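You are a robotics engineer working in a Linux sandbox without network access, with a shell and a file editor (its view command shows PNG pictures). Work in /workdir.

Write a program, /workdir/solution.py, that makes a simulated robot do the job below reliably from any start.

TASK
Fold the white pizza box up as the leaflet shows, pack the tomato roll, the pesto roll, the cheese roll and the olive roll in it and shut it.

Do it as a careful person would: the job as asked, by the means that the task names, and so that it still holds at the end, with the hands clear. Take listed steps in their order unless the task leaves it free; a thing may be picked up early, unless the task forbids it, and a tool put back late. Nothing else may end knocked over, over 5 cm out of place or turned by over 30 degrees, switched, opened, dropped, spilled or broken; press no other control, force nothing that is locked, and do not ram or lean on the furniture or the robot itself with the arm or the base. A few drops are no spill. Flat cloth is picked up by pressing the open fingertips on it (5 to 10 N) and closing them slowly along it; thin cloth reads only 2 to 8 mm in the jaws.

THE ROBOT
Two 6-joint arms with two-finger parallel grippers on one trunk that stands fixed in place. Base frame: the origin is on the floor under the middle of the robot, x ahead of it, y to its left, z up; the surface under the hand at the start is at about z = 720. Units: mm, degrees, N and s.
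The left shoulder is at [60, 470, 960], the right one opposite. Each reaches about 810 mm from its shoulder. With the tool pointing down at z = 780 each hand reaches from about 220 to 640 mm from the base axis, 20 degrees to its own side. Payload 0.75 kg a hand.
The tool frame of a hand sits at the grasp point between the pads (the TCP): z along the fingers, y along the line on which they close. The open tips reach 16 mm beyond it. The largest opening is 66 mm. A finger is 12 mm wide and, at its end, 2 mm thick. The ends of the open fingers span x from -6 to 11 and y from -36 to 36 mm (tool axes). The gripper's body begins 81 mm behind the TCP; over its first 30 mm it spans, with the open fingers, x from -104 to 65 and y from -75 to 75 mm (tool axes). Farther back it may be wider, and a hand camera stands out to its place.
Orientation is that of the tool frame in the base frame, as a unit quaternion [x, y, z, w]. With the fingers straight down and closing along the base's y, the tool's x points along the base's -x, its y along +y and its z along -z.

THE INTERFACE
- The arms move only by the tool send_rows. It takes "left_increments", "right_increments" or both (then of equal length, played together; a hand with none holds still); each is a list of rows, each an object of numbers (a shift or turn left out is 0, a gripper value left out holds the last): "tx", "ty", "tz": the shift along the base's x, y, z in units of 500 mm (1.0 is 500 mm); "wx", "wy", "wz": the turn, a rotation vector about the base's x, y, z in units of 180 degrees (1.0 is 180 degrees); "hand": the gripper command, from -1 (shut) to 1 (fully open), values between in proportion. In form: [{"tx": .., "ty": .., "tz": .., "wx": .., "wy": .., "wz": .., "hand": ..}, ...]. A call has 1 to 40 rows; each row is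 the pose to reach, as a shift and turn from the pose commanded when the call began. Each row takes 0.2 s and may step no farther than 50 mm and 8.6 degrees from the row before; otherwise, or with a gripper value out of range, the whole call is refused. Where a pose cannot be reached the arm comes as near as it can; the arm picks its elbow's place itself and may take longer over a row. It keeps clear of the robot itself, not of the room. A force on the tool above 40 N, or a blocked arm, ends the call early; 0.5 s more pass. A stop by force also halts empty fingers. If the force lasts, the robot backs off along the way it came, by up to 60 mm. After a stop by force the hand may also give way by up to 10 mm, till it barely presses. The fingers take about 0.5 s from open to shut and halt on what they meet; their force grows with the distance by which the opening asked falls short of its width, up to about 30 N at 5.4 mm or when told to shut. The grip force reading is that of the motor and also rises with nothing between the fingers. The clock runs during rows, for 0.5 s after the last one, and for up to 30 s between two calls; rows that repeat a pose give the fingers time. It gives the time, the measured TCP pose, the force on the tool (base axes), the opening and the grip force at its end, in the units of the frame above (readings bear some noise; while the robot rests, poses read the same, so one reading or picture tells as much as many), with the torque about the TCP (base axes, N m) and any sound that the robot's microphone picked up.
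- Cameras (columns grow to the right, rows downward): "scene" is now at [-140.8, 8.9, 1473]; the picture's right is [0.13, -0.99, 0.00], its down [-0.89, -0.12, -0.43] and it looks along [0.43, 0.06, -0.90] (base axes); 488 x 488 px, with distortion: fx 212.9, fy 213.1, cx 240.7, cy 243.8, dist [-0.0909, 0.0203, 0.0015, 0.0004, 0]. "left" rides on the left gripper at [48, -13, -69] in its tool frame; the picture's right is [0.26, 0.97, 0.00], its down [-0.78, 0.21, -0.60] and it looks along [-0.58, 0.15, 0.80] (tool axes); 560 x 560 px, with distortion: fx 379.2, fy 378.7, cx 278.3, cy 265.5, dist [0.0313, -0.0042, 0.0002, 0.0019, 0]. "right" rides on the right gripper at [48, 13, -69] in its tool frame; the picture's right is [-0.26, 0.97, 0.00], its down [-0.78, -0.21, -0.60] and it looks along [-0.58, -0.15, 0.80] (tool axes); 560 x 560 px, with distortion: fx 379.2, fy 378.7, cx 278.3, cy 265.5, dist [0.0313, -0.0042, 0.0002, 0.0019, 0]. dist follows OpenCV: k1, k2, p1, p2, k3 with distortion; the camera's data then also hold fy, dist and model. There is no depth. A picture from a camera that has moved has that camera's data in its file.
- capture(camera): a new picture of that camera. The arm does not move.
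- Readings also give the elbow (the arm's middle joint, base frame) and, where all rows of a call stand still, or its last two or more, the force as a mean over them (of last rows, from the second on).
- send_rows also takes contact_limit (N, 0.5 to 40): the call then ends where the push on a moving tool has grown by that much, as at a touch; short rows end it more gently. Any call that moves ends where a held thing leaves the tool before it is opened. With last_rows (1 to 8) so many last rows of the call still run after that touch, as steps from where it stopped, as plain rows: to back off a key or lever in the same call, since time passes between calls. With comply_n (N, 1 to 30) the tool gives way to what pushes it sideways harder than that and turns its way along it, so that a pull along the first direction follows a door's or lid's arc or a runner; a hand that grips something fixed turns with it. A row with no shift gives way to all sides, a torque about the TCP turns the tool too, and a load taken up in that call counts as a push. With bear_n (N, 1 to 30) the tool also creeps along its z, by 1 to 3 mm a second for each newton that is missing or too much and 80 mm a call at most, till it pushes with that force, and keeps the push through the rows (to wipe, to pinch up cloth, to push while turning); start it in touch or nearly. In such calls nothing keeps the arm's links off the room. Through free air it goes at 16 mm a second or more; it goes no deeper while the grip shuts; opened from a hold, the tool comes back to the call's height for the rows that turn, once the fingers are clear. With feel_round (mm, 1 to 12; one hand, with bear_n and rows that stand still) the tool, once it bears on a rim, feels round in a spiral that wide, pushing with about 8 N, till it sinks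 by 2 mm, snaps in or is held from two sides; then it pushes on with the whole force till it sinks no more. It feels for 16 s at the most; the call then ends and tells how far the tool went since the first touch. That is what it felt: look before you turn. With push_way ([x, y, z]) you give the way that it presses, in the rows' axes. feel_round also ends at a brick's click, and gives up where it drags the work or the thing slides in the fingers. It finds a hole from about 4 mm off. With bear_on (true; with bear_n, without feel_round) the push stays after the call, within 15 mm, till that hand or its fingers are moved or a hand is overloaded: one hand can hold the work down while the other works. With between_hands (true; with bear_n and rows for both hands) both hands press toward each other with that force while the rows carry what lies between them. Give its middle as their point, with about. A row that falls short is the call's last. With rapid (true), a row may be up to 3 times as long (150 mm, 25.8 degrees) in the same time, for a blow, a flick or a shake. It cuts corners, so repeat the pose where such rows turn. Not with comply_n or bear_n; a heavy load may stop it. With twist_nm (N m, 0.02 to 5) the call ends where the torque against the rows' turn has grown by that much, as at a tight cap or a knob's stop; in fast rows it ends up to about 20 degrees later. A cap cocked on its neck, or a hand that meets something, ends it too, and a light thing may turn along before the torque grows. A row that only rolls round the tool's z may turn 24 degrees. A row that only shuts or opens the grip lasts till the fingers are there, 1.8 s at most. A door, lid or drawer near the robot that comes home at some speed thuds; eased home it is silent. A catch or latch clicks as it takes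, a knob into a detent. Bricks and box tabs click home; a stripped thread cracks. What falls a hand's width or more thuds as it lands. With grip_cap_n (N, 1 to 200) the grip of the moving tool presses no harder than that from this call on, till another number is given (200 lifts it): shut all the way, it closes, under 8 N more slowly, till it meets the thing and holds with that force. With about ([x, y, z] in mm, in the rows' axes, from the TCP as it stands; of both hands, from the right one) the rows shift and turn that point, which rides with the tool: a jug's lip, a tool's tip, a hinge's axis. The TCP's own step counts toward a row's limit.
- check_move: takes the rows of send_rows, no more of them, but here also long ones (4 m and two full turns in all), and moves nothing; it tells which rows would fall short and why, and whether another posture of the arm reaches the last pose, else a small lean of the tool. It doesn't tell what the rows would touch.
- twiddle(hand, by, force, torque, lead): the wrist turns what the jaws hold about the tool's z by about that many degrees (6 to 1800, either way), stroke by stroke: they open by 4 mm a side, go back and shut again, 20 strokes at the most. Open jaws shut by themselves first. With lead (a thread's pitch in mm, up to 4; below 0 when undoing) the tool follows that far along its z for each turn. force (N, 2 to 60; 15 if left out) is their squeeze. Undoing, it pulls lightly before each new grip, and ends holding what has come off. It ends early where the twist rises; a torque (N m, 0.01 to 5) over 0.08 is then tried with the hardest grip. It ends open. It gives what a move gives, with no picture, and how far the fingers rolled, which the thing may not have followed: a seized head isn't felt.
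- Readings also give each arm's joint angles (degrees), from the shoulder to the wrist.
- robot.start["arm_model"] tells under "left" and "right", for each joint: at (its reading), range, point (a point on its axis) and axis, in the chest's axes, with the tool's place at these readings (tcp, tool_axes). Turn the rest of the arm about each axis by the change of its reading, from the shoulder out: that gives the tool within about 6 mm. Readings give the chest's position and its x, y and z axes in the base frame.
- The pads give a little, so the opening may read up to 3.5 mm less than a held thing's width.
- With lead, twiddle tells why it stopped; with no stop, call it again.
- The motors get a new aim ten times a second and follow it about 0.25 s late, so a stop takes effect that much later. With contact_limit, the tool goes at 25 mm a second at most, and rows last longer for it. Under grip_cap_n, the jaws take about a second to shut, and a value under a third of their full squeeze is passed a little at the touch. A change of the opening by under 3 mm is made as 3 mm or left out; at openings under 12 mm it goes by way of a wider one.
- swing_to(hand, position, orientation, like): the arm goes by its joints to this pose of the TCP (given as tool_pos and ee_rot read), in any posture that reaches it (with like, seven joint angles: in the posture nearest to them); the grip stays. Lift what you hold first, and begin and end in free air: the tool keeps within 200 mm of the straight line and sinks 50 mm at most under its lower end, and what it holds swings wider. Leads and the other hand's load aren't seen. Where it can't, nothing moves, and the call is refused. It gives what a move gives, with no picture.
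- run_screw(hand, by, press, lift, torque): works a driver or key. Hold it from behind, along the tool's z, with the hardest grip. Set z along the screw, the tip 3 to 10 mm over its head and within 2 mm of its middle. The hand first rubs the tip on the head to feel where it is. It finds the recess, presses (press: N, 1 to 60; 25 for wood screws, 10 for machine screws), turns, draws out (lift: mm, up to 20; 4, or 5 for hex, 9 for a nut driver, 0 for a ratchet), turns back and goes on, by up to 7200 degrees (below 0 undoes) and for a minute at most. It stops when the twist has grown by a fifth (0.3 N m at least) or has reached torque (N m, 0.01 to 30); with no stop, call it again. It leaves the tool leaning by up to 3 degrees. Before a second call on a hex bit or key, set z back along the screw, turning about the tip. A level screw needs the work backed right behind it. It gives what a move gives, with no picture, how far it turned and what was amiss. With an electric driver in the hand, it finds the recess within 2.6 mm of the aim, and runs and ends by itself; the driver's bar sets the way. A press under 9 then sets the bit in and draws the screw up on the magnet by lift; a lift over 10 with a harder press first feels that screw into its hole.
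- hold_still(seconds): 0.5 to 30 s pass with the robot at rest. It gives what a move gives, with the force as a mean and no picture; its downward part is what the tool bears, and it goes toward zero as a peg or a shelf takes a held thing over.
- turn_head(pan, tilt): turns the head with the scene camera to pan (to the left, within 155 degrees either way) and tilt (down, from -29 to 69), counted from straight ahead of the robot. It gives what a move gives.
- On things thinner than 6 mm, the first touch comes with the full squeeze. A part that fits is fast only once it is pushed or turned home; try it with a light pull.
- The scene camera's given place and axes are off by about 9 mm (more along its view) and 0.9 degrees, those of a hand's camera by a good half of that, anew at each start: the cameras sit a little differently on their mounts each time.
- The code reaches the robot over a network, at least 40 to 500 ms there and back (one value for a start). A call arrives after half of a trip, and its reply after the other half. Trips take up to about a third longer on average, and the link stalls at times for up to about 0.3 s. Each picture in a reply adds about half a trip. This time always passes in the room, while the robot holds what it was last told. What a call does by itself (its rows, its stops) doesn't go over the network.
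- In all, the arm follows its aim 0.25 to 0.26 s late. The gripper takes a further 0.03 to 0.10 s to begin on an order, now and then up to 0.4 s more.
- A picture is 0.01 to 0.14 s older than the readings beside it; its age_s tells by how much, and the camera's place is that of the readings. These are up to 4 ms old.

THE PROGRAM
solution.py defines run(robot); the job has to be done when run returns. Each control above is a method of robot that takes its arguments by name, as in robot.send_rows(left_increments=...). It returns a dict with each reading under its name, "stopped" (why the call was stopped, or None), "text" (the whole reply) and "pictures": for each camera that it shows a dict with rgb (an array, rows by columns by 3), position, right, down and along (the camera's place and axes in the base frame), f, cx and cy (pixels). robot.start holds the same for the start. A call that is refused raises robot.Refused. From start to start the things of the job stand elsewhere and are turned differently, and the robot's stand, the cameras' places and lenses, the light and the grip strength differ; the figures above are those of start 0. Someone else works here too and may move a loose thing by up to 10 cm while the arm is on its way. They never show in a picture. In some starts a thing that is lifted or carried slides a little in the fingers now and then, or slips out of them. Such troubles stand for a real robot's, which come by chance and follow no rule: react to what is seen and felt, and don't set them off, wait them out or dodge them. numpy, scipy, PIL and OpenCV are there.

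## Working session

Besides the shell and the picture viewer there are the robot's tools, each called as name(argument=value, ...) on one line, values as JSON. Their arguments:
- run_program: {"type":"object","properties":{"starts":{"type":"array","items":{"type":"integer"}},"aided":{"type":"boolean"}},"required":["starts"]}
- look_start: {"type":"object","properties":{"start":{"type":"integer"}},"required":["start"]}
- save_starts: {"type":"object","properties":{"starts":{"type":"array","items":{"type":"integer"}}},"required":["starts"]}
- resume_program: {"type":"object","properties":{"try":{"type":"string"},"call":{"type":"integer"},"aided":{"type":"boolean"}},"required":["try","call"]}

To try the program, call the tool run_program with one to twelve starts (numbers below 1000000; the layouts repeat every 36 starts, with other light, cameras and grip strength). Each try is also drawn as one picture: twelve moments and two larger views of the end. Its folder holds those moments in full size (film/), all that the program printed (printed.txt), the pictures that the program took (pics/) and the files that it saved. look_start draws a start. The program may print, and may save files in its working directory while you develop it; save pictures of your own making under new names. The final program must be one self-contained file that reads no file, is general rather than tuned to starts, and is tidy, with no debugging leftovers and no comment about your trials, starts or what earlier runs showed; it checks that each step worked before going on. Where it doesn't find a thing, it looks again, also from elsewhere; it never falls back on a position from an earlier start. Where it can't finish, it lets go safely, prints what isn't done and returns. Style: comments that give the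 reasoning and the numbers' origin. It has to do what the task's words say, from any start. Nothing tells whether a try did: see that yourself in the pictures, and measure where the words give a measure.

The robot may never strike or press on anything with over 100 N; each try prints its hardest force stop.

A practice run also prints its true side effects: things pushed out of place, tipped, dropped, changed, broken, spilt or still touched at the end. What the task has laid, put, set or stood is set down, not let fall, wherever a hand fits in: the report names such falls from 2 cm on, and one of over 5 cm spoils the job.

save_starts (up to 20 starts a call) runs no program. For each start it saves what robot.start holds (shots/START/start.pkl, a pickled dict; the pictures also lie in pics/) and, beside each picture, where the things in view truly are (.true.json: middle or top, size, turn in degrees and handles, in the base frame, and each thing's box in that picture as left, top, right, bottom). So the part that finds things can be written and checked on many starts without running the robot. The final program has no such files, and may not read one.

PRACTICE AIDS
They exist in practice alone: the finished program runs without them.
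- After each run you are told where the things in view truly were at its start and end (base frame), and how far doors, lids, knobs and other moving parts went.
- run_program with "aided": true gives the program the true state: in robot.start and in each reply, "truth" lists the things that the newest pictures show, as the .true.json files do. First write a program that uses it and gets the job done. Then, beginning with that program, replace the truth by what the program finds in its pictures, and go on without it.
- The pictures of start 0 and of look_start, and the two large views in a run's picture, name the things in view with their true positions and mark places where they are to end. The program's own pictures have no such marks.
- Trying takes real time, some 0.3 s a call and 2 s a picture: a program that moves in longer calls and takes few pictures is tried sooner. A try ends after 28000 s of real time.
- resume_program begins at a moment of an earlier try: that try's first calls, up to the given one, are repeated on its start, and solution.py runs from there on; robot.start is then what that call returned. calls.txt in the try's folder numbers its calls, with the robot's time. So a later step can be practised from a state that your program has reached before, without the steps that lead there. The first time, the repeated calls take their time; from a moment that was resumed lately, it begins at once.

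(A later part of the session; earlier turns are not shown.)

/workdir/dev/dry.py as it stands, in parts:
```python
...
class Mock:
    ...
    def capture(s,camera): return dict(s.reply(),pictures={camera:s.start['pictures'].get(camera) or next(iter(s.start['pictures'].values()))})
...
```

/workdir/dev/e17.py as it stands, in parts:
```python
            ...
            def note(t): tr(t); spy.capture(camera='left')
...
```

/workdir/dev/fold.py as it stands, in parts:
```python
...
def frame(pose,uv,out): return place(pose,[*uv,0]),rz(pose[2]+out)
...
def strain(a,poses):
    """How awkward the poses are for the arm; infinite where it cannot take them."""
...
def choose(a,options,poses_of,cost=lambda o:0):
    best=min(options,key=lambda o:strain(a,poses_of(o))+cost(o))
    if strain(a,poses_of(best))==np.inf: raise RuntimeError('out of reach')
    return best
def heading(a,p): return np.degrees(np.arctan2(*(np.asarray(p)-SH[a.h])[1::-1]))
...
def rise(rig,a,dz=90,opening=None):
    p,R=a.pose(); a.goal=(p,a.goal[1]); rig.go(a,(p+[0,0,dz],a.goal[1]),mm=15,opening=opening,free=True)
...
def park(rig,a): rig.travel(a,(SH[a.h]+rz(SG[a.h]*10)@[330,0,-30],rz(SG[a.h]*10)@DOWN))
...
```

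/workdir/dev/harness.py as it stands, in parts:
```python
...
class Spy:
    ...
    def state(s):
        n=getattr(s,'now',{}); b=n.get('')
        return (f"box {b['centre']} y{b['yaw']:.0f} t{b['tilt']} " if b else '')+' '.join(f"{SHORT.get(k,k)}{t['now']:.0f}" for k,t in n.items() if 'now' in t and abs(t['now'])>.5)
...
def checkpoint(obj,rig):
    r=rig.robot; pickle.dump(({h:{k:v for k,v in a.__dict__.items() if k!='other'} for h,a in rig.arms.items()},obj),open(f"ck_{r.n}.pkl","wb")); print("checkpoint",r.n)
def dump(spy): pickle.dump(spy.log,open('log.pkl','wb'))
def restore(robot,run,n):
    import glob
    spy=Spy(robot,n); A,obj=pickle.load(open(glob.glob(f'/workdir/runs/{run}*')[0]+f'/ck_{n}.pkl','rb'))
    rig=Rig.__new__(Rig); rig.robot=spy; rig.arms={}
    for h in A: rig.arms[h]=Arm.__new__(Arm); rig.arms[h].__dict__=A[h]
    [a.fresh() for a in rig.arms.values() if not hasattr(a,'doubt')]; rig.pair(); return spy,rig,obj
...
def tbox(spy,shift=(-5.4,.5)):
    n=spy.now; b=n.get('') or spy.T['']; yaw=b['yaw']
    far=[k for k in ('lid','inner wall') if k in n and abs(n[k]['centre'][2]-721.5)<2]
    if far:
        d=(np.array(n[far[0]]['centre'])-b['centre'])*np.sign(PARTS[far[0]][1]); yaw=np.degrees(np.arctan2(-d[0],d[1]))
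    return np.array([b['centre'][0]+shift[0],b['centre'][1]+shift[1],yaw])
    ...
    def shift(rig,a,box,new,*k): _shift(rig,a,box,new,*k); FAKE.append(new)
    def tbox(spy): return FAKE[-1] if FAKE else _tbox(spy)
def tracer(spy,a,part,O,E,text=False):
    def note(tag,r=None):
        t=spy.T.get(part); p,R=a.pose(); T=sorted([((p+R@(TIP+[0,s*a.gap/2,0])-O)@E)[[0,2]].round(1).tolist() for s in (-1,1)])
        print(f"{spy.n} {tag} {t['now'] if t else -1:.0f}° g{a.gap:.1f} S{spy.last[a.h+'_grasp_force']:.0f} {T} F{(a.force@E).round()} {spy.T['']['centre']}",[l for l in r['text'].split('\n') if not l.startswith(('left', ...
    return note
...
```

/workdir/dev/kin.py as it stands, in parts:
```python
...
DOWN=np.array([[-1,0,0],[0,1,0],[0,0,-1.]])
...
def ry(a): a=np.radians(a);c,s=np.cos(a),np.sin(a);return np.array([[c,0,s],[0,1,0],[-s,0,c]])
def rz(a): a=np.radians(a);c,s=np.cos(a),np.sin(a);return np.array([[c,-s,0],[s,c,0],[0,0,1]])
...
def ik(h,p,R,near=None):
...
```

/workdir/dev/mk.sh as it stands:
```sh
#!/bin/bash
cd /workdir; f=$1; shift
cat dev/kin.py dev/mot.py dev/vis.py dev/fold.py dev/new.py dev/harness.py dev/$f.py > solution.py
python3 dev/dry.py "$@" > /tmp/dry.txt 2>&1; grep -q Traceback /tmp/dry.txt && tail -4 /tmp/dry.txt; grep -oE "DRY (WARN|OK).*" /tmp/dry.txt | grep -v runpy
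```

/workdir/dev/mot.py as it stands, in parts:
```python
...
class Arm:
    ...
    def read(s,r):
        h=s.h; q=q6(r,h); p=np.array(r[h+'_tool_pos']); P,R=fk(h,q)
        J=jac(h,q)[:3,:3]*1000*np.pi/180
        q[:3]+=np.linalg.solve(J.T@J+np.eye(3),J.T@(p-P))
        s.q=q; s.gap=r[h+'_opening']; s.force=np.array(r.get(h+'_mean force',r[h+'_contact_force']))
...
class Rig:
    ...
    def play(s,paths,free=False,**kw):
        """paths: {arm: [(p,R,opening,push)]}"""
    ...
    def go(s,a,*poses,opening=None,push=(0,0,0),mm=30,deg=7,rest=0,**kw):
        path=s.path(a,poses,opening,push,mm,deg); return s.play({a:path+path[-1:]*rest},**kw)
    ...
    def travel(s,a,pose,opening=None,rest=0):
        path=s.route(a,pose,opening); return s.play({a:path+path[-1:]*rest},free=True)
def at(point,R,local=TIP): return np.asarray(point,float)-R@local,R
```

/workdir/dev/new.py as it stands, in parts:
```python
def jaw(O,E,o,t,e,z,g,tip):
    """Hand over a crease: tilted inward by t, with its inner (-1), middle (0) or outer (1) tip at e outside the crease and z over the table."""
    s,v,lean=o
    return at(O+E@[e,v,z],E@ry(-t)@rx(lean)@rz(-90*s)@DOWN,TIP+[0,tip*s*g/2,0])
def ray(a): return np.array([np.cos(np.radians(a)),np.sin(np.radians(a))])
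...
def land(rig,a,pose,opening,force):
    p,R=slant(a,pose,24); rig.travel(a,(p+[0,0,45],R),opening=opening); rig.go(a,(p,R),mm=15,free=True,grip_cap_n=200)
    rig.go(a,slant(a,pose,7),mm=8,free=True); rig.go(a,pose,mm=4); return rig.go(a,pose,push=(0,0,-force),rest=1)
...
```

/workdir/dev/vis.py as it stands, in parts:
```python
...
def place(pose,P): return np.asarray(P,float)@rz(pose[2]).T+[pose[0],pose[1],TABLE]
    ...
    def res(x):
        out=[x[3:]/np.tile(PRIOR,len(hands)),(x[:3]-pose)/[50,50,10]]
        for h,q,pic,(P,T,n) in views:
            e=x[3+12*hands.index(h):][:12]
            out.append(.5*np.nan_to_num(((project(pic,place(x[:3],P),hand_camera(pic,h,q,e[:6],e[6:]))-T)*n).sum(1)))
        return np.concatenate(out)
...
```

```bash
cd /workdir; cat dev/vis.py; cat dev/e16.py dev/e17.py dev/e14.py; cat dev/dry.py; cat dev/replay.py; cat dev/mont.py; ls runs; ls start0 start0/pics
```

```text
import cv2
from scipy.optimize import least_squares
from scipy.ndimage import map_coordinates
TABLE=720.; CARD=3.
HALF=[(0,-201.5),(37.5,-201.5),(37.5,-204.8),(72.5,-204.8),(72.5,-201.5),(95.5,-201.5),(95.5,-145),(100,-145),(100,-94),(102.2,-91),(102.2,-150.7),(140,-150.7),(148.2,-129),(148.2,-91),(150.2,-91),(150.2,91),(148.2,91),(148.2,129),(139.5,149),(102,149),(102,91),(99,94),(99,145),(94.3,145),(94.3,149.5),(105,152.5),(120,166.5),(137,194),(137,298),(94.3,315),(94.3,323),(88,323),(79,364.5),(0,364.5)]
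SLOT=[(37,-85.4),(73,-85.4),(73,-89.9),(37,-89.9),(37,-85.4)]
def project(pic,P,cam):
    X=(np.asarray(P,float)-cam[0])@cam[1]
    z=np.where(X[...,2]>5,X[...,2],np.nan); x,y=X[...,0]/z,X[...,1]/z
    k1,k2,p1,p2,_=pic['dist']; r=x*x+y*y; r=np.where(r<2.6,r,np.nan); d=1+k1*r+k2*r*r
    return np.stack([pic['f']*(x*d+2*p1*x*y+p2*(r+2*x*x))+pic['cx'],pic['fy']*(y*d+p1*(r+2*y*y)+2*p2*x*y)+pic['cy']],-1)
def given_camera(pic):
    u,_,v=np.linalg.svd(np.array([pic['right'],pic['down'],pic['along']]).T)
    return np.array(pic['position'],float),u@v
def hand_camera(pic,h,q,off,mount):
    c,M=given_camera(pic); p0,R0=fk(h,q); p1,R1=fk(h,q+off)
    return p1+R1@(R0.T@(c-p0)+mount[:3]),R1@turn(mount[3:])@R0.T@M
def place(pose,P): return np.asarray(P,float)@rz(pose[2]).T+[pose[0],pose[1],TABLE]
def outline_points(step=5):
    P=[];N=[]
    for poly in (HALF,SLOT):
        for a,b in zip(np.array(poly[:-1],float),np.array(poly[1:],float)):
            L=np.linalg.norm(b-a)
            if L<8: continue
            for t in np.linspace(3/L,1-3/L,max(2,int(L/step))):
                for s in (1,-1): P.append([s*(a+(b-a)*t)[0],(a+(b-a)*t)[1],CARD]); N.append([s*(b[1]-a[1])/L,(a[0]-b[0])/L,0])
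    return np.array(P),np.array(N)
def robot_mask(pic):
    rgb=cv2.GaussianBlur(pic['rgb'],(0,0),1); top=np.percentile(rgb[...,2],90)
    dark=(rgb.max(2)<.42*top).astype(np.uint8)
    return cv2.dilate(cv2.morphologyEx(dark,cv2.MORPH_OPEN,np.ones((13,13))),np.ones((11,11)))
def top_view(pic,cam,img,x0,y0,nx,ny,step,z):
    x,y=np.meshgrid(x0+step*np.arange(nx),y0+step*np.arange(ny),indexing='ij')
    m=np.nan_to_num(project(pic,np.stack([x,y,0*x+z],-1),cam),nan=-9).astype(np.float32)
    ok=(m>=0).all(2)&(m<img.shape[0]-1).all(2)
    return cv2.remap(img,m[...,0],m[...,1],cv2.INTER_LINEAR),ok
def match_blank(pic,cam,near,span,yaws,step=4.):
    """Best (x,y,yaw) of the flat outline by edge strength in a top view."""
    half=400; n=int(2*(half+span)/step)+1; x0,y0=near[0]-half-span,near[1]-half-span
    rgb=pic['rgb'].astype(np.float32); white=np.clip(rgb[...,2]/np.percentile(rgb[...,2],97),0,1)
    img,ok=top_view(pic,cam,np.dstack([white,robot_mask(pic).astype(np.float32)]),x0,y0,n,n,step,TABLE+CARD)
    ok=cv2.erode((ok&(img[...,1]<.5)).astype(np.uint8),np.ones((3,3)))
    g=[cv2.GaussianBlur(np.clip(np.gradient(img[...,0],axis=k),-.12,.12)*ok,(0,0),1.3) for k in (0,1)]
    P,N=outline_points(step); m=int(2*half/step)+1; best=(-1,None)
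    for yaw in yaws:
        i=np.round((P@rz(yaw).T+half)[:,:2]/step).astype(int); Nw=N@rz(yaw).T; score=0
        for k in (0,1):
            t=np.zeros((m,m),np.float32); np.add.at(t,(i[:,0],i[:,1]),-Nw[:,k]); score=score+cv2.matchTemplate(g[k].astype(np.float32),t,cv2.TM_CCORR)
        a,b=np.unravel_index(score.argmax(),score.shape)
        if score[a,b]>best[0]: best=(score[a,b],np.array([x0+half+a*step,y0+half+b*step,yaw]))
    return best[1],best[0]
def seek_edges(pic,cam,P,N,reach):
    if 'blue' not in pic: pic['blue']=cv2.GaussianBlur(pic['rgb'][...,2].astype(np.float32),(0,0),.8); pic['mask']=robot_mask(pic)
    a=project(pic,P,cam); n=project(pic,P+N*.5,cam)-a; t=project(pic,P+np.cross(N,[0,0,.5]),cam)-a
    t/=np.linalg.norm(t,axis=1)[:,None]; n-=t*(n*t).sum(1)[:,None]; n/=np.linalg.norm(n,axis=1)[:,None]
    idx=np.where(np.isfinite(a+n).all(1)&(a>3).all(1)&(a<pic['blue'].shape[0]-4).all(1))[0]; s=np.arange(-reach-1,reach+1.1,.5)
    S=a[idx,None]+n[idx,None]*s[:,None]; S=[S[...,1],S[...,0]]
    v=map_coordinates(pic['blue'],S,order=1,mode='nearest'); hid=map_coordinates(pic['mask'],S,order=0,cval=1)
    g=(v[:,:-2]-v[:,2:])*(hid[:,1:-1]==0); k=(g*np.exp(-.5*(s[1:-1]/reach)**2))[:,1:-1].argmax(1)+1; r=np.arange(len(k))
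    off=s[1:-1][k]+.5*np.clip(.5*(g[r,k-1]-g[r,k+1])/np.minimum(g[r,k-1]-2*g[r,k]+g[r,k+1],-1e-3),-1,1)
    good=g[r,k]>12; idx=idx[good]
    return idx,a[idx]+n[idx]*off[good,None],n[idx]
def fit_view(pic,cam,pose):
    """The camera pose at which the flat outline fits; returns the matched edge points."""
    P,N=outline_points(); Pw,Nw=place(pose,P),N@rz(pose[2]).T
    for reach in (24,14,8,5,3):
        idx,T,n=seek_edges(pic,cam,Pw,Nw,reach)
        if len(idx)<40: return None
        moved=lambda x:(cam[0]+x[:3],turn(x[3:]/5)@cam[1])
        o=least_squares(lambda x:np.r_[np.nan_to_num(((project(pic,Pw[idx],moved(x))-T)*n).sum(1)),x*.005*reach],np.zeros(6),loss='cauchy',f_scale=max(reach/6,.5),max_nfev=15)
        cam=moved(o.x)
    good=abs(o.fun[:-6])<1.5
    return (P[idx][good],T[good],n[good]) if good.sum()>60 else None
PRIOR=np.array([1,1,1,3,3,3,3,3,3,.5,.5,.5])
def solve_arms(views,errors,pose):
    hands=sorted({v[0] for v in views})
    def res(x):
        out=[x[3:]/np.tile(PRIOR,len(hands)),(x[:3]-pose)/[50,50,10]]
        for h,q,pic,(P,T,n) in views:
            e=x[3+12*hands.index(h):][:12]
            out.append(.5*np.nan_to_num(((project(pic,place(x[:3],P),hand_camera(pic,h,q,e[:6],e[6:]))-T)*n).sum(1)))
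        return np.concatenate(out)
    x=np.concatenate([pose]+[errors[h] for h in hands])
    x=least_squares(res,x,max_nfev=12).x
    return {**errors,**{h:x[3+12*i:][:12] for i,h in enumerate(hands)}},x[:3],2*np.median(abs(res(x)))
CAM_AT={'left':np.array([48,-13,-69.]),'right':np.array([48,13,-69.])}
CAM_ALONG={'left':np.array([-.58,.15,.8]),'right':np.array([-.58,-.15,.8])}
def view_pose(h,target,R,dist): return np.asarray(target)-R@(CAM_AT[h]+unit(CAM_ALONG[h])*dist),R
def calibrate(rig,pose):
    errors={h:np.zeros(12) for h in SH}; views=[]
    for h,a in rig.arms.items():
        head=np.degrees(np.arctan2(pose[1]-SH[h][1],pose[0]-SH[h][0]))
        for k,(dyaw,pitch,roll,v,dist) in enumerate([(0,15,0,0,330),(55,10,10,-60,270),(90,25,0,60,260),(0,-12,0,0,330),(-20,35,0,-100,230),(-55,10,-10,-60,270),(-90,25,0,-60,260)]):
            R=rz(head+dyaw)@ry(pitch)@rx(roll)@DOWN; p,R=view_pose(h,place(pose,[0,v,0]),R,dist)
            q=None
            for _ in range(60):
                q=ik(h,p,R)
                if q is not None and q[2]>35: break
                p=p-10*unit(np.r_[p[:2]-SH[h][:2],0])
            rig.travel(a,(p,R),opening=66,rest=1)
            pic=rig.robot.capture(camera=h)['pictures'][h]; e=errors[h]
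            cam=hand_camera(pic,h,a.q,e[:6],e[6:])
            seen,score=match_blank(pic,cam,pose,60,pose[2]+np.arange(-10,11,2))
            m=fit_view(pic,cam,seen)
            if m is not None:
                views.append((h,a.q.copy(),pic,m)); errors,pose,fit=solve_arms(views,errors,pose)
                print(h,k,len(m[0]),round(fit,2),seen,pose,errors[h].round(2).tolist())
        a.off=errors[h][:6]; a.mount=errors[h][6:]; a.goal=fk(h,a.aim+a.off)
        rig.travel(a,(SH[h]+rz(SG[h]*10)@[330,0,-30],rz(SG[h]*10)@DOWN))
    for h,a in rig.arms.items(): a.off=errors[h][:6]; a.mount=errors[h][6:]; a.goal=fk(h,a.aim+a.off)
    return pose
def run(robot):
    spy,rig,b=restore(robot,'030',74); L=rig.arms['left']; R=rig.arms['right']
    try:
        for part,uv,out,spots,force in (('right side',(99,0),0,(30,0),15),('left side',(-99,0),180,(0,-30),13)):
            for i in range(4):
                O,E=frame(tbox(spy),uv,out); print('--',part); phi=spy.T[part]['now']
                if phi>16 or i==3: break
                nip(rig,L,O,E,51.2,phi,tracer(spy,L,part,O,E),spots,force=force)
            if phi<16: return
            checkpoint(b,rig)
            wrap(rig,L,O,E,51.2,phi,160,tracer(spy,L,part,O,E),spots,t0=-12)
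            if out==0: shift(rig,L,tbox(spy),np.array([450,300,0]),1)
        checkpoint(b,rig)
    finally: dump(spy)
def run(robot):
    spy,rig,b=restore(robot,'030',74); L=rig.arms['left']; R=rig.arms['right']
    try:
        for step,force in ((3.2,14),(4.2,8)):
            O,E=frame(tbox(spy),(99,0),0); tr=tracer(spy,L,'right side',O,E)
            def note(t): tr(t); spy.capture(camera='left')
            nip(rig,L,O,E,51.2,0,note,(30,),top=4,step=step,force=force)
    finally: dump(spy)
def run(robot):
    spy,rig,b=restore(robot,'019',177); L=rig.arms['left']; R=rig.arms['right']; quiet=lambda t:0
    try:
        for p in ([330,-250,950.],[450,-100,900],[350,-300,850],[420,-150,950]): rig.travel(R,(np.array(p),rz(p[2]-900)@DOWN))
        shift(rig,L,tbox(spy),np.array([412,258,0.]),-1); print(spy.state())
        for su,u in ((-1,70),(1,-55)):
            hold(rig,R,place(tbox(spy),[u,-182,3]),lean=35,opening=30,force=10); teller(spy,R,'y')('hold')
            for sv in (-1,1):
                fold_ear(rig,L,tbox(spy),su,sv,153,quiet); print(spy.state())
            rise(rig,R,60)
        park(rig,R); checkpoint(b,rig)
        for i in range(4):
            phi=spy.T['inner wall']['now']+spy.T['wall top']['now']
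            if phi>8: break
            stroke(rig,L,*frame(tbox(spy),(0,-145.1),-90),56.4,phi,150,noter(spy,L,'wall top')); print(spy.state())
        shift(rig,L,tbox(spy),np.array([415,80,0.]),-1)
        hold(rig,L,place(tbox(spy),[0,35,3]),force=10); checkpoint(b,rig)
        fold_front(rig,R,tbox(spy),phi,teller(spy,R,'FW','WT','IW','LS','LFE')); rise(rig,L,80); spy.capture(camera='left'); print(spy.state(),L.drag,R.drag); checkpoint(b,rig)
    finally: dump(spy)
import sys,pickle,os,runpy,json,glob
sys.path.insert(0,'/workdir/dev')
from kin import *
LO=np.array([-175,-104,2,-175,-105,-175]);HI=np.array([175,70,178,175,126,175])
SAG=np.array([0,.187,.131,.93,.69,0])
class Mock:
    class Refused(Exception): pass
    def __init__(s,start):
        s.start=start; s.r=dict(start); s.q={h:q6(start,h) for h in SH}; s.cmd={h:fk(h,s.q[h]-SAG*grav(h,s.q[h])) for h in SH}; s.t=0; s.n=0
    def reply(s):
        s.n+=1; return dict(s.r,pictures={},stopped=None,text='',clock=s.t)
    def send_rows(s,**kw):
        for h in SH:
            rows=kw.get(h+'_increments')
            if not rows: continue
            assert len(rows)<=40; p0,R0=s.cmd[h]; warn=set()
            for r in rows:
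                p=p0+500*np.array([r['tx'],r['ty'],r['tz']]); R=Rot.from_rotvec(180*np.array([r['wx'],r['wy'],r['wz']]),degrees=True).as_matrix()@R0
                assert np.linalg.norm(p-s.cmd[h][0])<=50 and Rot.from_matrix(R@s.cmd[h][1].T).magnitude()<np.radians(8.6)
                q=ik(h,p,R,s.q[h]); s.cmd[h]=(p,R)
                if q is None: warn.add('reach'); continue
                for j in np.where((q<LO+2)|(q>HI-2))[0]: warn.add(f'limit{j}')
                if abs(q-s.q[h]).max()>25: warn.add('jump')
                if q[2]<25: warn.add('straight')
                s.q[h]=q
            if warn: print('   DRY WARN call',s.n+1,h,warn,s.q[h].round())
            q=s.q[h]+SAG*grav(h,s.q[h]); p,R=fk(h,q); n=len(rows)
            s.r.update({h+'_tool_pos':list(p),h+'_ee_rot':list(Rot.from_matrix(R).as_quat()),h+'_joint angles':list(np.insert(q,2,0)),h+'_opening':33*(rows[-1]['hand']+1)})
        s.t+=.2*n+.7; return s.reply()
    def capture(s,camera): return dict(s.reply(),pictures={camera:s.start['pictures'].get(camera) or next(iter(s.start['pictures'].values()))})
    def __getattr__(s,k): return lambda **kw:s.reply()
if __name__=='__main__':
    if len(sys.argv)>2:
        L=pickle.load(open(glob.glob(f'/workdir/runs/{sys.argv[1]}*')[0]+'/log.pkl','rb')); st={}
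        for n,k,kw,r in L:
            if n<=int(sys.argv[2]): st.update(r)
        st['pictures']=pickle.load(open('/workdir/shots/0/start.pkl','rb'))['pictures']
    else:
        st=pickle.load(open(f'/workdir/shots/{sys.argv[1]}/start.pkl','rb'))
        st['truth']=[t for f in glob.glob(f'/workdir/shots/{sys.argv[1]}/pics/*.true.json') for t in json.load(open(f))['things']]
    os.makedirs('/tmp/dry',exist_ok=True); os.chdir('/tmp/dry'); m=Mock(st)
    runpy.run_path('/workdir/solution.py')['run'](m); print('DRY OK',m.n,'calls',round(m.t),'s')
import sys,pickle,glob,os,runpy,io,contextlib,numpy as np
def replay(run):
    d=glob.glob(f'/workdir/runs/{run}*')[0]; L=pickle.load(open(d+'/log.pkl','rb')); os.makedirs('/tmp/rep',exist_ok=True); os.chdir('/tmp/rep')
    src=open(d+'/solution.py').read(); g={}; exec(src,g); out=[]; RIG=[]
    import re
    m=re.search(r"restore\(robot,'(\d+)',(\d+)\)",src[src.rindex('def run'):])
    st={}
    if m:
        for n,k,kw,r in pickle.load(open(glob.glob(f'/workdir/runs/{m[1]}*')[0]+'/log.pkl','rb')):
            if n<=int(m[2]): st.update(r)
    class Mock:
        Refused=Exception; start=st; i=0
        def __getattr__(s,k):
            def f(**kw):
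                n,k2,_,r=L[Mock.i]; Mock.i+=1; assert k==k2; return r
            return f
    play=g['Rig'].play
    def play2(s,paths,**kw):
        q0={a:a.q.copy() for a in paths}; r=play(s,paths,**kw)
        for a in paths: out.append(dict(n=s.robot.n,h=a.h,q0=q0[a],q=a.q.copy(),qc=g['ik'](a.h,*a.cmd,a.q),aim=a.aim.copy(),lead=a.lead.copy(),push=a.push,F=a.force,z=(a.pose()[0]+a.pose()[1]@g['TIP'])[2],gap=a.gap,bad=bool(r['stopped']) or 'approached' in r['text']))
        return r
    g['Rig'].play=play2
    with contextlib.redirect_stdout(io.StringIO()):
        try: g['run'](Mock())
        except Exception as e: print(e,file=sys.stderr)
    return out
import sys,glob,cv2,numpy as np,os
d=sorted(glob.glob('/workdir/runs/*'))[-1] if sys.argv[1]=='-' else glob.glob(f'/workdir/runs/{sys.argv[1]}*')[0]
import pickle
size=int(sys.argv[2]); sel=sys.argv[3:] 
L=pickle.load(open(d+'/log.pkl','rb'));ims=[]
for n,k,kw,r in L:
    for c,p in r.get('pictures',{}).items():
        if sel and not any((s==c) or (s.isdigit() and int(s)==n) or ('-' in s and int(s.split('-')[0])<=n<=int(s.split('-')[1])) for s in sel): continue
        im=p['rgb'][:,:,::-1].copy()
        if c!='scene' and p['down'][2]>0: im=cv2.rotate(im,cv2.ROTATE_180)
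        im=cv2.resize(im,(size,size),interpolation=cv2.INTER_AREA);cv2.putText(im,f'{n}{c[0]}',(3,20),0,.7,(0,255,0),2);ims.append(im)
w=max(1,min(len(ims),1700//size))
while len(ims)%w: ims.append(ims[0]*0)
cv2.imwrite('/workdir/v/a.png',np.vstack([np.hstack(ims[i:i+w]) for i in range(0,len(ims),w)]))
002_start1
004_start0
005_start0
006_start0
007_start0
008_start35
009_start35
010_start35
011_start35
012_start35
013_start35
014_start35
015_start35
016_start35
017_start35
018_start35
019_start35
020_start35
021_start35
022_start35
023_start35
024_start35
025_start35
026_start35
027_start35
028_start35
029_start35
030_start35
031_start35
032_start35
033_start35
034_start35
start0:
pics

start0/pics:
000_left.json
000_left.png
000_right.json
000_right.png
000_scene.json
000_scene.png
```

View /workdir/start0/pics/000_scene.png

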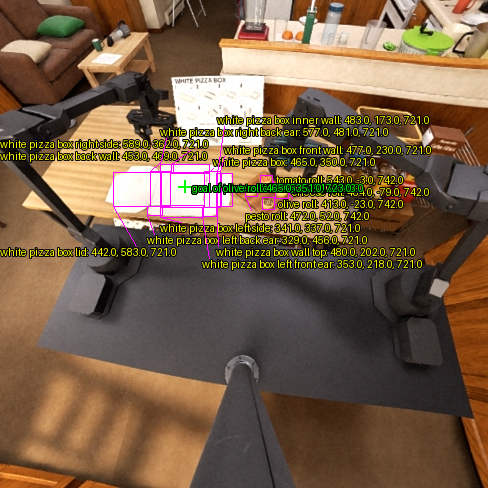

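```bash
cd /workdir; cat dev/lay.py; cat dev/lib.py; ls v | head -50; for f in e4 e5 e6 e7 e8; do echo "## $f"; cat dev/$f.py | cut -c1-200; done
```

```text
exec(open('/workdir/dev/lib.py').read())
import json
def truth(s): return {t['name']:t for f in glob.glob(f'/workdir/shots/{s}/pics/*.true.json') for t in json.load(open(f))['things']}
if __name__=='__main__':
  ims=[]
  for s in range(36):
    st=pickle.load(open(f'/workdir/shots/{s}/start.pkl','rb')); pic=st['pictures']['scene']; T=truth(s)
    img,ok=top_view(pic,given_camera(pic),pic['rgb'],100,-700,140,340,5,720)
    im=np.ascontiguousarray(img[::-1,::-1,::-1])
    for x in (200,400,600): cv2.line(im,(0,139-(x-100)//5),(8,139-(x-100)//5),(0,255,0))
    for y in (-400,0,400): cv2.line(im,(339-(y+700)//5,0),(339-(y+700)//5,139),(0,255,0) if y==0 else (255,100,0))
    cv2.putText(im,str(s),(10,14),0,.5,(0,255,255),1); ims.append(im)
    b=T['white pizza box']; d=T.get('serving board'); print(s,b['centre'][:2],b['yaw'],d and d['centre'][:2],d and d['yaw'],end=' | ')
  grid(ims,5)
import glob
for _f in ('kin','mot','vis','fold','new','harness'): exec(open(f'/workdir/dev/{_f}.py').read())
def rdir(n): return glob.glob(f'/workdir/runs/{n}*')[0]
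def shots(n):
    out=[];st={}
    for i,k,kw,r in pickle.load(open(rdir(n)+'/log.pkl','rb')):
        st={**st,**r}
        if k=='capture': out.append((i,kw['camera'],r['pictures'][kw['camera']],st))
    return out
def grid(ims,w,name='a'):
    ims=list(ims)
    while len(ims)%w: ims.append(ims[0]*0)
    cv2.imwrite(f'/workdir/v/{name}.png',np.vstack([np.hstack(ims[i:i+w]) for i in range(0,len(ims),w)]))
a.png
mosaic.png
## e4
def run(robot):
    spy=Spy(robot); rig=Rig(spy)
    try:
        t=spy.T['']; pose=np.array([t['centre'][0],t['centre'][1],t['yaw']])
        rig.go(rig.arms['right'],(np.array([380,-420,960.]),DOWN))
        pose=calibrate(rig,pose); print(pose,spy.state())
        checkpoint(pose,rig)
    finally: dump(spy)
## e5
def run(robot):
    spy,rig,pose=restore(robot,'008',31); L=rig.arms['left']; Rr=rig.arms['right']
    def box():
        t=spy.T['']; return np.array([t['centre'][0]-5.4,t['centre'][1]+.5,t['yaw']])
    try:
        rig.travel(Rr,(np.array([430,0,830.]),rz(85)@ry(-30)@DOWN))
        R=rz(pose[2])@DOWN; p=place(pose,[0,80,3])
        rig.travel(L,at(p+[0,0,60],R)); rig.go(L,at(p+[0,0,10],R),mm=10); rig.go(L,at(p,R),mm=3,push=(0,0,-4)); spy.capture(camera='right'); show(rig,L,'down')
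        new=np.array([410,280,0.]); R=DOWN; p=place(new,[0,80,3])
        rig.go(L,at(p,R),mm=8,push=(0,0,-4)); show(rig,L,'dragged')
        rig.go(L,at(p+[0,0,40],R),mm=10); spy.capture(camera='right'); show(rig,L,'up')
        b=box(); near=TIP+[0,-33,0]
        def pose(t,z=0,u=88,o=66): return at(place(b,[u,0,3+z]),rz(b[2])@ry(-t)@rz(-90)@DOWN,TIP+[0,-o/2,0])
        rig.travel(L,pose(-4,40)); rig.go(L,pose(-4,10),mm=6); show(rig,L)
        checkpoint(b,rig)
        rig.go(L,pose(-4,0),mm=3,push=(0,0,-4),rest=1); show(rig,L,'press')
        for i in range(3):
            rig.go(L,pose(-4,0),opening=0,grip_cap_n=4,push=(0,0,-4),rest=5); show(rig,L,'close'); print(spy.last['left_grasp_force'])
        spy.capture(camera='left'); o=L.gap
        for t in (0,3,6,12,18,24,30):
            rig.go(L,pose(t,0,o=o),deg=1.5,push=(0,0,-4)); spy.capture(camera='right'); show(rig,L,f't{t}')
        rig.go(L,L.goal,opening=66,rest=4,push=(0,0,-4)); show(rig,L,'open')
        rig.go(L,pose(30,60)); spy.capture(camera='right'); show(rig,L,'up')
    finally: dump(spy)
## e6
def run(robot):
    spy,rig,b=restore(robot,'009',41); L=rig.arms['left']; Rr=rig.arms['right']
    try:
        rig.go(L,(L.goal[0]+[0,0,40],L.goal[1]))
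        R=rz(b[2]-90)@ry(-25)@DOWN; p=place(b,[0,-40,3])
        rig.travel(L,at(p+[0,0,40],R),opening=0); rig.go(L,at(p+[0,0,8],R),mm=10); rig.go(L,at(p,R),mm=3,push=(0,0,-6)); show(rig,L,'hold')
        def pose(v,z,t=55): return at(place(b,[0,v,z]),rz(b[2])@rx(t)@DOWN,TIP+[0,-35,0])
        rig.travel(Rr,pose(-212,40)); rig.go(Rr,pose(-212,8),mm=8); show(rig,Rr,'hover'); checkpoint(b,rig)
        rig.go(Rr,pose(-212,0),mm=3,push=(0,0,-2)); spy.capture(camera='right'); spy.capture(camera='left'); show(rig,Rr,'table')
        for v in (-204,-201,-198,-195,-190):
            rig.go(Rr,pose(v,0),mm=2,push=(0,0,-2),rest=1); show(rig,Rr,f'v{v}')
        spy.capture(camera='right'); spy.capture(camera='left')
        for v,z in ((-190,2),(-190,5),(-188,10),(-184,20),(-175,30)):
            rig.go(Rr,pose(v,z),mm=2,rest=1); show(rig,Rr,f'v{v} z{z}')
            if z in (5,30): spy.capture(camera='left')
        rig.go(Rr,pose(-230,30),mm=10); show(rig,Rr,'back'); spy.capture(camera='left')
    finally: dump(spy)
## e7
def run(robot):
    spy,rig,b=restore(robot,'009',41); L=rig.arms['left']; Rr=rig.arms['right']
    def box():
        t=spy.T['']; return np.array([t['centre'][0]-5.4,t['centre'][1]+.5,t['yaw']])
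    def st(tag): print(spy.n,tag,'err',L.pose()[0]-L.goal[0],'rot',rotvec(L.pose()[1]@L.goal[1].T),'gap',L.gap,spy.last['left_grasp_force'],'|',spy.state())
    try:
        for N,cap in ((10,8),(16,14)):
            b=box() if '' in spy.T else b
            def pose(t,z=0,u=88,o=66): return at(place(b,[u,20,3+z]),rz(b[2])@ry(-t)@rz(-90)@DOWN,TIP+[0,-o/2,0])
            rig.go(L,pose(-4,10),mm=10,opening=66)
            rig.go(L,pose(-4,0),mm=3,push=(0,0,-N),rest=1); st('press')
            rig.go(L,pose(-4,0),opening=0,grip_cap_n=cap,push=(0,0,-N),rest=8); st('close')
            o=L.gap; u=88+(66-o)*.8
            for t in (0,4,8,14,20,26):
                rig.go(L,pose(t,0,u=u,o=o),deg=1.5,push=(0,0,-N)); st(f't{t}')
                if t in (8,26): spy.capture(camera='right'); spy.capture(camera='left')
            rig.go(L,L.goal,opening=66,rest=4,push=(0,0,-N/2)); st('open')
            rig.go(L,pose(20,40)); st('up')
    finally: dump(spy)
## e8
def run(robot):
    spy,rig,b=restore(robot,'009',41); L=rig.arms['left']; Rr=rig.arms['right']
    def box():
        t=spy.T['']; return np.array([t['centre'][0]-5.4,t['centre'][1]+.5,t['yaw']])
    def st(tag): print(spy.n,tag,'err',L.pose()[0]-L.goal[0],'rot',rotvec(L.pose()[1]@L.goal[1].T),'gap',L.gap,spy.last['left_grasp_force'],'|',spy.state())
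    try:
        N,cap=16,11
        for k in range(3):
            b=box() if '' in spy.T else b
            def pose(t,z=0,u=89,o=66): return at(place(b,[u,20,3+z]),rz(b[2])@ry(-t)@rz(-90)@DOWN,TIP+[0,-o/2,0])
            rig.go(L,pose(-2.5,10),mm=10,opening=66)
            rig.go(L,pose(-2.5,0),mm=3,push=(0,0,-N),rest=1); st('press')
            rig.go(L,pose(-2.5,0),opening=0,grip_cap_n=cap,push=(0,0,-N),rest=8); st('close')
            o=L.gap+2; u=150-o
            if o<12:
                for t in (0,20): rig.go(L,pose(t,0,u=97.5,o=3),deg=4,push=(0,0,-4)); st(f't{t}')
                spy.hold_still(seconds=10); st('held')
            else:
                for T in (10,20,30,40):
                    rig.go(L,pose(T-5,0,u=u,o=o),pose(T,0,u=u,o=o),deg=5,push=(0,0,-N)); st(f't{T}')
                    if L.gap<20: break
            spy.capture(camera='right'); spy.capture(camera='left')
            rig.go(L,L.goal,opening=66,rest=4,push=(0,0,0)); st('open')
            rig.go(L,(L.goal[0]+[0,0,10],L.goal[1]),pose(10,70)); st('up')
            spy.hold_still(seconds=10); st('wait')
            if o<12: break
    finally: dump(spy)
```

```bash
cd /workdir; python3 dev/lay.py
```

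```text
0 [465.0, 350.0] 6.0 None None | 1 [388.0, 190.0] 5.0 [385.0, -211.0] -176.0 | 2 [366.0, 168.0] -3.0 [335.0, -227.0] -149.0 | 3 [356.0, 199.0] -27.0 [330.0, -276.0] 101.0 | 4 [400.0, 264.0] -30.0 [450.0, -78.0] 158.0 | 5 [475.0, 231.0] -15.0 [497.0, -135.0] 129.0 | 6 [422.0, 221.0] 16.0 [311.0, -137.0] 93.0 | 7 [449.0, 289.0] -18.0 [458.0, -140.0] -8.0 | 8 [421.0, 351.0] -11.0 [461.0, -86.0] -7.0 | 9 [447.0, 220.0] -1.0 [365.0, -170.0] 95.0 | 10 [367.0, 192.0] 19.0 [406.0, -142.0] 78.0 | 11 [351.0, 229.0] -4.0 [419.0, -140.0] 111.0 | 12 [446.0, 328.0] 4.0 [459.0, -30.0] -173.0 | 13 [471.0, 300.0] -10.0 [351.0, -64.0] 88.0 | 14 [457.0, 262.0] -20.0 [454.0, -134.0] -180.0 | 15 [415.0, 216.0] -30.0 [402.0, -136.0] -176.0 | 16 [413.0, 190.0] 13.0 [452.0, -218.0] 136.0 | 17 [451.0, 351.0] 2.0 [463.0, -124.0] -45.0 | 18 [471.0, 305.0] 34.0 None None | 19 [538.0, 346.0] 5.0 [497.0, -51.0] -78.0 | 20 [503.0, 340.0] 16.0 [464.0, -56.0] 148.0 | 21 [533.0, 305.0] -2.0 [475.0, -17.0] 7.0 | 22 [455.0, 323.0] 21.0 [399.0, -76.0] 38.0 | 23 [414.0, 229.0] 32.0 [401.0, -164.0] -124.0 | 24 [424.0, 176.0] 15.0 [448.0, -173.0] -172.0 | 25 [400.0, 237.0] 20.0 [472.0, -101.0] 10.0 | 26 [510.0, 374.0] 34.0 [473.0, 1.0] -108.0 | 27 [410.0, 193.0] -12.0 [385.0, -122.0] 93.0 | 28 [397.0, 267.0] 23.0 [427.0, -135.0] 50.0 | 29 [485.0, 336.0] -21.0 [511.0, -103.0] -32.0 | 30 [443.0, 258.0] -17.0 None None | 31 [459.0, 252.0] -14.0 [435.0, -170.0] -136.0 | 32 [468.0, 300.0] -4.0 [387.0, -101.0] -58.0 | 33 [450.0, 226.0] -24.0 [487.0, -163.0] -124.0 | 34 [529.0, 293.0] 11.0 [513.0, -91.0] 135.0 | 35 [417.0, 109.0] 4.0 [348.0, -243.0] 177.0 | 
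```

View /workdir/v/a.png

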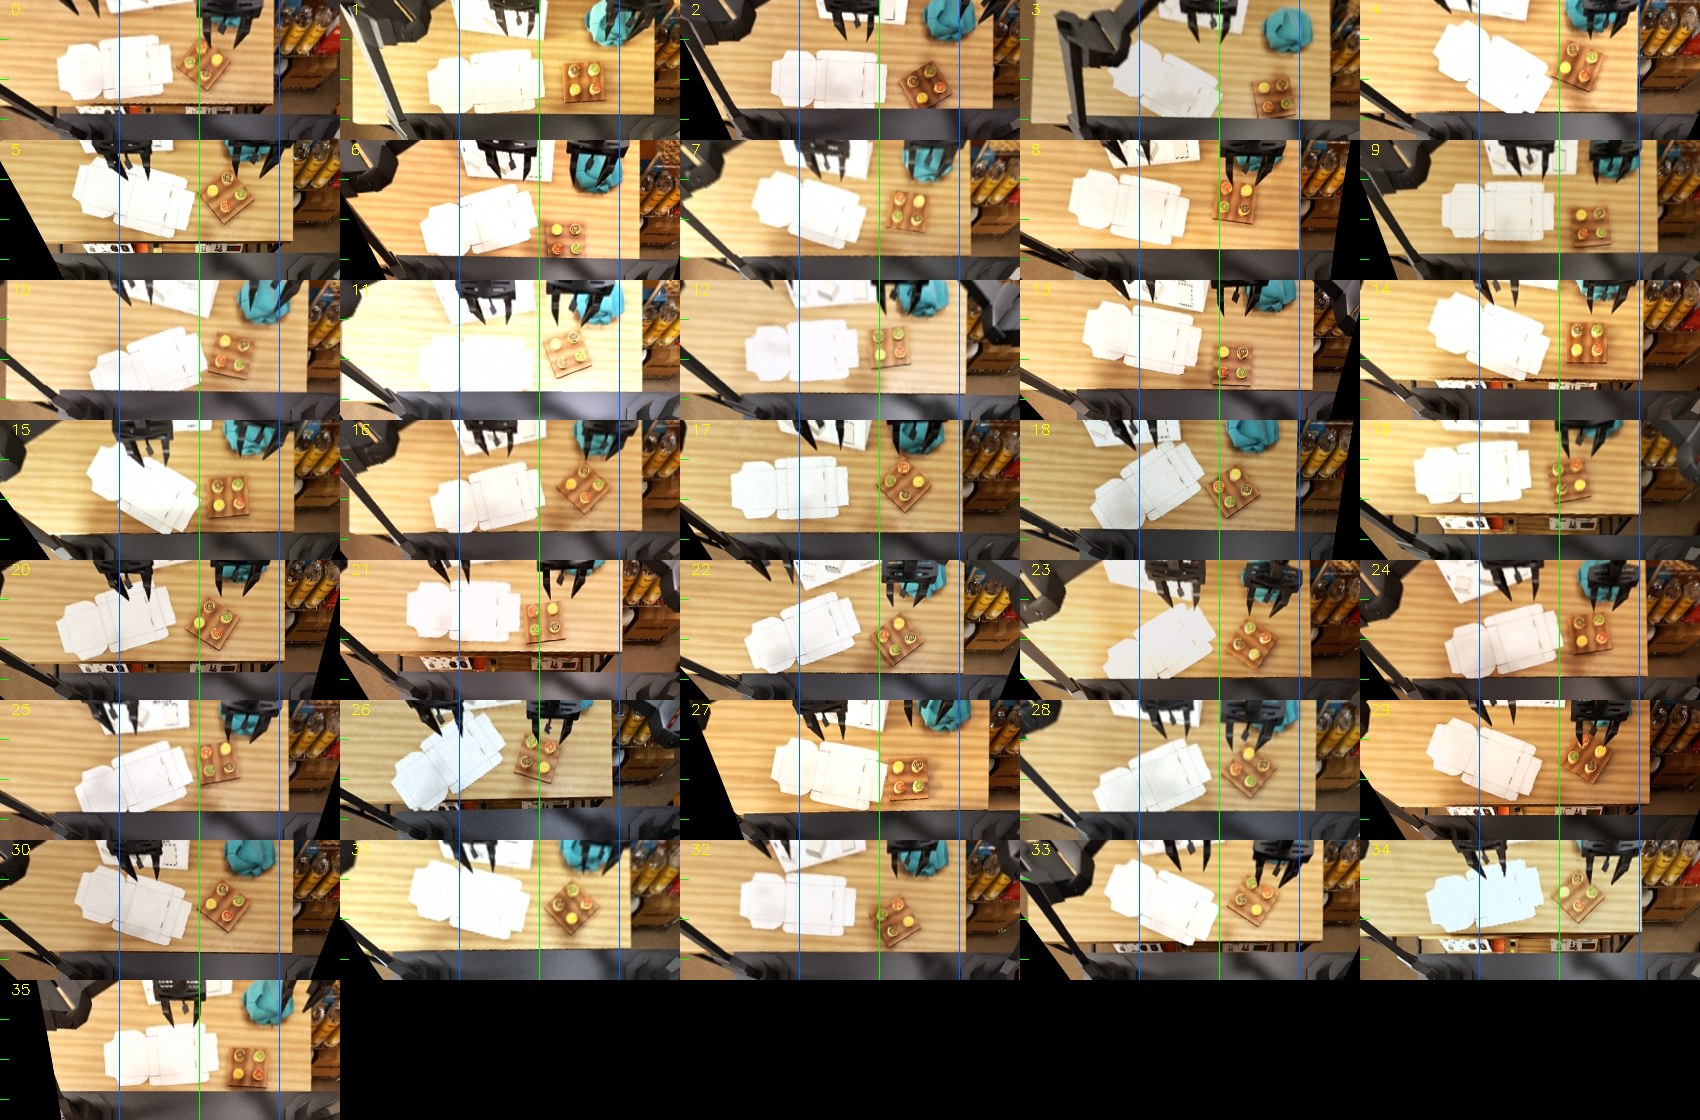

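```bash
cd /workdir; cat > dev/a12.py <<'E'
exec(open('/workdir/dev/lib.py').read())
import itertools
class A: pass
L,R=A(),A(); L.h='left'; R.h='right'; L.other=R; R.other=L
def sweep_way(W,goal,t0=-3.5,t1=-8):
    out=[]
    for f in (0,15,30,45,60,75,90,110,130,150,goal):
        g=np.interp(f,[30,90],[62,34]); t=np.interp(f,[90,160],[t0,t1]); r=W-13
        e,z=(W*ray(f)[0]+1.5*ray(f)[1],min(W*ray(f)[1],r+1.5)) if f<=90 else (np.array([0,1.5])+r*ray(f)+1.5*ray(f-90))
        out.append((t,e,z,g))
    return out
for box in ([400,110,0],[420,110,0],[440,110,0],[420,80,0],[440,80,0]):
  box=np.array(box,float)
  for su in (1,-1):
    O,E=frame(box,(su*99,0),90-90*su); res=[]
    for hu,hv,hl in itertools.product((-30,0,30),(-40,-10,20),(30,36,42)):
        p=place(box,[hu,hv,3]); P=at(p,rz(heading(R,p))@ry(-hl)@DOWN); L.q=ik('left',np.array([390,470,1000.]),DOWN); s0=strain(R,[P])
        if s0==np.inf: continue
        R.q=ik('right',*P)
        for s,dv,lean in itertools.product((1,-1),(0,25,50,75),(0,15,25,35)):
            o=(s,su*(hv+dv),-su*lean); c=strain(L,[jaw(O,E,o,*w,1) for w in sweep_way(51.2,165)])
            if c<np.inf: res.append((round(c+s0+dv*.3+lean*.2,1),round(s0),round(c),(hu,hv,hl),(s,dv,lean)))
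    print(box,su,sorted(res)[:4])
E
time python3 dev/a12.py
```

```text
[400. 110.   0.] 1 [(np.float64(15.3), 1, 0, (-30, -10, 30), (-1, 25, 35)), (np.float64(15.3), 1, 0, (-30, 20, 30), (-1, 25, 35)), (np.float64(16.3), 6, 3, (-30, 20, 36), (-1, 0, 35)), (np.float64(16.6), 1, 1, (-30, -10, 30), (1, 25, 35))]
[400. 110.   0.] -1 []
[420. 110.   0.] 1 [(np.float64(12.4), 4, 2, (-30, 20, 36), (-1, 0, 35)), (np.float64(14.5), 0, 0, (-30, -10, 30), (-1, 25, 35)), (np.float64(15.3), 0, 1, (-30, -10, 30), (1, 25, 35)), (np.float64(16.1), 4, 0, (-30, 20, 36), (1, 25, 25))]
[420. 110.   0.] -1 [(np.float64(51.5), 0, 29, (-30, -10, 30), (1, 50, 35)), (np.float64(51.6), 0, 29, (0, -10, 30), (1, 50, 35)), (np.float64(52.9), 4, 27, (-30, 20, 36), (1, 50, 35)), (np.float64(53.4), 0, 31, (30, -40, 30), (1, 50, 35))]
[440. 110.   0.] 1 [(np.float64(14.8), 0, 0, (-30, -10, 30), (1, 25, 35)), (np.float64(15.0), 0, 1, (-30, -10, 30), (-1, 25, 35)), (np.float64(15.9), 8, 1, (-30, -10, 36), (-1, 0, 35)), (np.float64(17.4), 2, 1, (-30, -40, 30), (1, 25, 35))]
[440. 110.   0.] -1 [(np.float64(30.4), 0, 8, (0, -40, 30), (1, 50, 35)), (np.float64(32.3), 4, 7, (0, -10, 36), (1, 50, 35)), (np.float64(32.7), 2, 8, (30, -40, 30), (1, 50, 35)), (np.float64(33.3), 0, 11, (-30, -10, 30), (1, 50, 35))]
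[420.  80.   0.] 1 [(np.float64(14.5), 0, 0, (-30, 20, 30), (-1, 25, 35)), (np.float64(15.3), 0, 1, (-30, 20, 30), (1, 25, 35)), (np.float64(17.7), 10, 1, (-30, 20, 36), (-1, 0, 35)), (np.float64(18.8), 4, 0, (-30, -10, 30), (1, 25, 35))]
[420.  80.   0.] -1 [(np.float64(51.5), 0, 29, (-30, 20, 30), (1, 50, 35)), (np.float64(51.6), 0, 29, (0, 20, 30), (1, 50, 35)), (np.float64(53.4), 0, 31, (30, -10, 30), (1, 50, 35)), (np.float64(53.4), 2, 29, (30, 20, 36), (1, 50, 35))]
[440.  80.   0.] 1 [(np.float64(14.8), 0, 0, (-30, 20, 30), (1, 25, 35)), (np.float64(15.0), 0, 1, (-30, 20, 30), (-1, 25, 35)), (np.float64(15.9), 8, 1, (-30, 20, 36), (-1, 0, 35)), (np.float64(17.4), 2, 1, (-30, -10, 30), (1, 25, 35))]
[440.  80.   0.] -1 [(np.float64(30.4), 0, 8, (0, -10, 30), (1, 50, 35)), (np.float64(31.6), 0, 10, (30, -40, 30), (1, 50, 35)), (np.float64(32.3), 4, 7, (0, 20, 36), (1, 50, 35)), (np.float64(32.7), 2, 8, (30, -10, 30), (1, 50, 35))]
real	0m11.829s
user	0m11.974s
sys	0m0.060s
```

```bash
cd /workdir; cat >> dev/new.py <<'E'

def sweep_way(W,goal,t0=-3.5,t1=-8,step=5):
    """(flap angle, tilt, e, z, gap) of the outer fingertip."""
    out=[]; r=W-13
    for f in np.r_[0,2,4,7,np.arange(10,goal,step),goal]:
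        e,z=(W*ray(f)[0]+1.5*ray(f)[1],min(W*ray(f)[1],r+1.5)) if f<=90 else (np.array([0,1.5])+r*ray(f)+1.5*ray(f-90))
        out.append((f,np.interp(f,[90,160],[t0,t1]),e,z,np.interp(f,[30,90],[62,34])))
    return out
def sweep(rig,a,O,E,W,goal,options,note=print,shove=7):
    way=sweep_way(W,goal); pose=lambda o,t,e,z,g:jaw(O,E,o,t,e,z+6*abs(ray(o[2])[1])*np.clip(ray(90)[1],0,1),g,1)
    o=choose(a,options,lambda o:[pose(o,*w[1:]) for w in way[::4]+way[-1:]],lambda o:options.index(o)); print(o)
    _,t,_,_,g=way[0]
    rig.travel(a,pose(o,t,W+8,70,g),opening=g); rig.go(a,pose(o,t,W+8,10,g),mm=15,free=True,grip_cap_n=200); note('hover')
    rig.go(a,pose(o,t,W+8,0,g),mm=3,push=(0,0,-3)); note('table')
    rig.go(a,pose(o,t,W,0,g),mm=2,push=E@[-2,0,-3]); rig.go(a,a.goal,push=E@[-shove,0,-2],rest=1); note('edge')
    force=lambda f:E@np.insert(-np.interp(f,[35,55],[shove,0])*ray(f)+1.5*ray(f+90),1,0)
    for lo,hi in ((0,10),(10,30),(30,60),(60,100),(100,140),(140,goal)):
        rig.play({a:[pose(o,t,e,z,g)+(g,force(f)) for f,t,e,z,g in way if lo<f<=hi]}); note(f'f{hi}')
    rig.play({a:[pose(o,t,e,z,g)+(g,np.zeros(3)) for f,t,e,z,g in way[::-3] if f>70]}); rise(rig,a,60); note('done')
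def grip_down(rig,a,p,lean,force=14):
    pose=at(p+[0,0,6*ray(lean)[1]],rz(heading(a,p))@ry(-lean)@DOWN); land(rig,a,pose,66,force)
E
cat > dev/e18.py <<'E'
def run(robot):
    spy,rig,b=restore(robot,'008',31); L=rig.arms['left']; R=rig.arms['right']
    try:
        for part,su,hold_at,options in (('right side',1,(-30,-10),[(s,15,-l) for l in (25,35) for s in (1,-1)]),('left side',-1,(0,-30),[(s,-v,l) for v in (20,40) for l in (25,35) for s in (1,-1)])):
            b=tbox(spy); grip_down(rig,R,place(b,[*hold_at,3]),32); print(R.force,spy.state()); checkpoint(b,rig)
            O,E=frame(tbox(spy),(su*99,0),90-90*su)
            sweep(rig,L,O,E,51.2,165,options,tracer(spy,L,part,O,E)); print(spy.state()); spy.capture(camera='left')
            rise(rig,R,60); park(rig,R)
            if spy.T[part]['now']<50: return
            if su==1: shift(rig,L,tbox(spy),np.array([450,110,0]),1); park(rig,L)
        checkpoint(b,rig)
    finally: dump(spy)
E
dev/mk.sh e18 008 31; tail -5 /tmp/dry.txt | cut -c1-200
```

```text
DRY OK 21 calls 38 s
46 f140 0° g34.0 S0 [[-70.8, 28.0], [-37.2, 23.3]] F[15. -3.  0.] [417.0, 109.0, 721.0] 
47 f165 0° g34.0 S0 [[-78.0, 14.4], [-44.4, 9.1]] F[15. -3.  0.] [417.0, 109.0, 721.0] 
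49 done 0° g41.0 S0 [[-19.8, 121.3], [21.2, 119.7]] F[15. -3.  0.] [417.0, 109.0, 721.0] 
box [417.0, 109.0, 721.0] y4 t0 
DRY OK 21 calls 38 s
```

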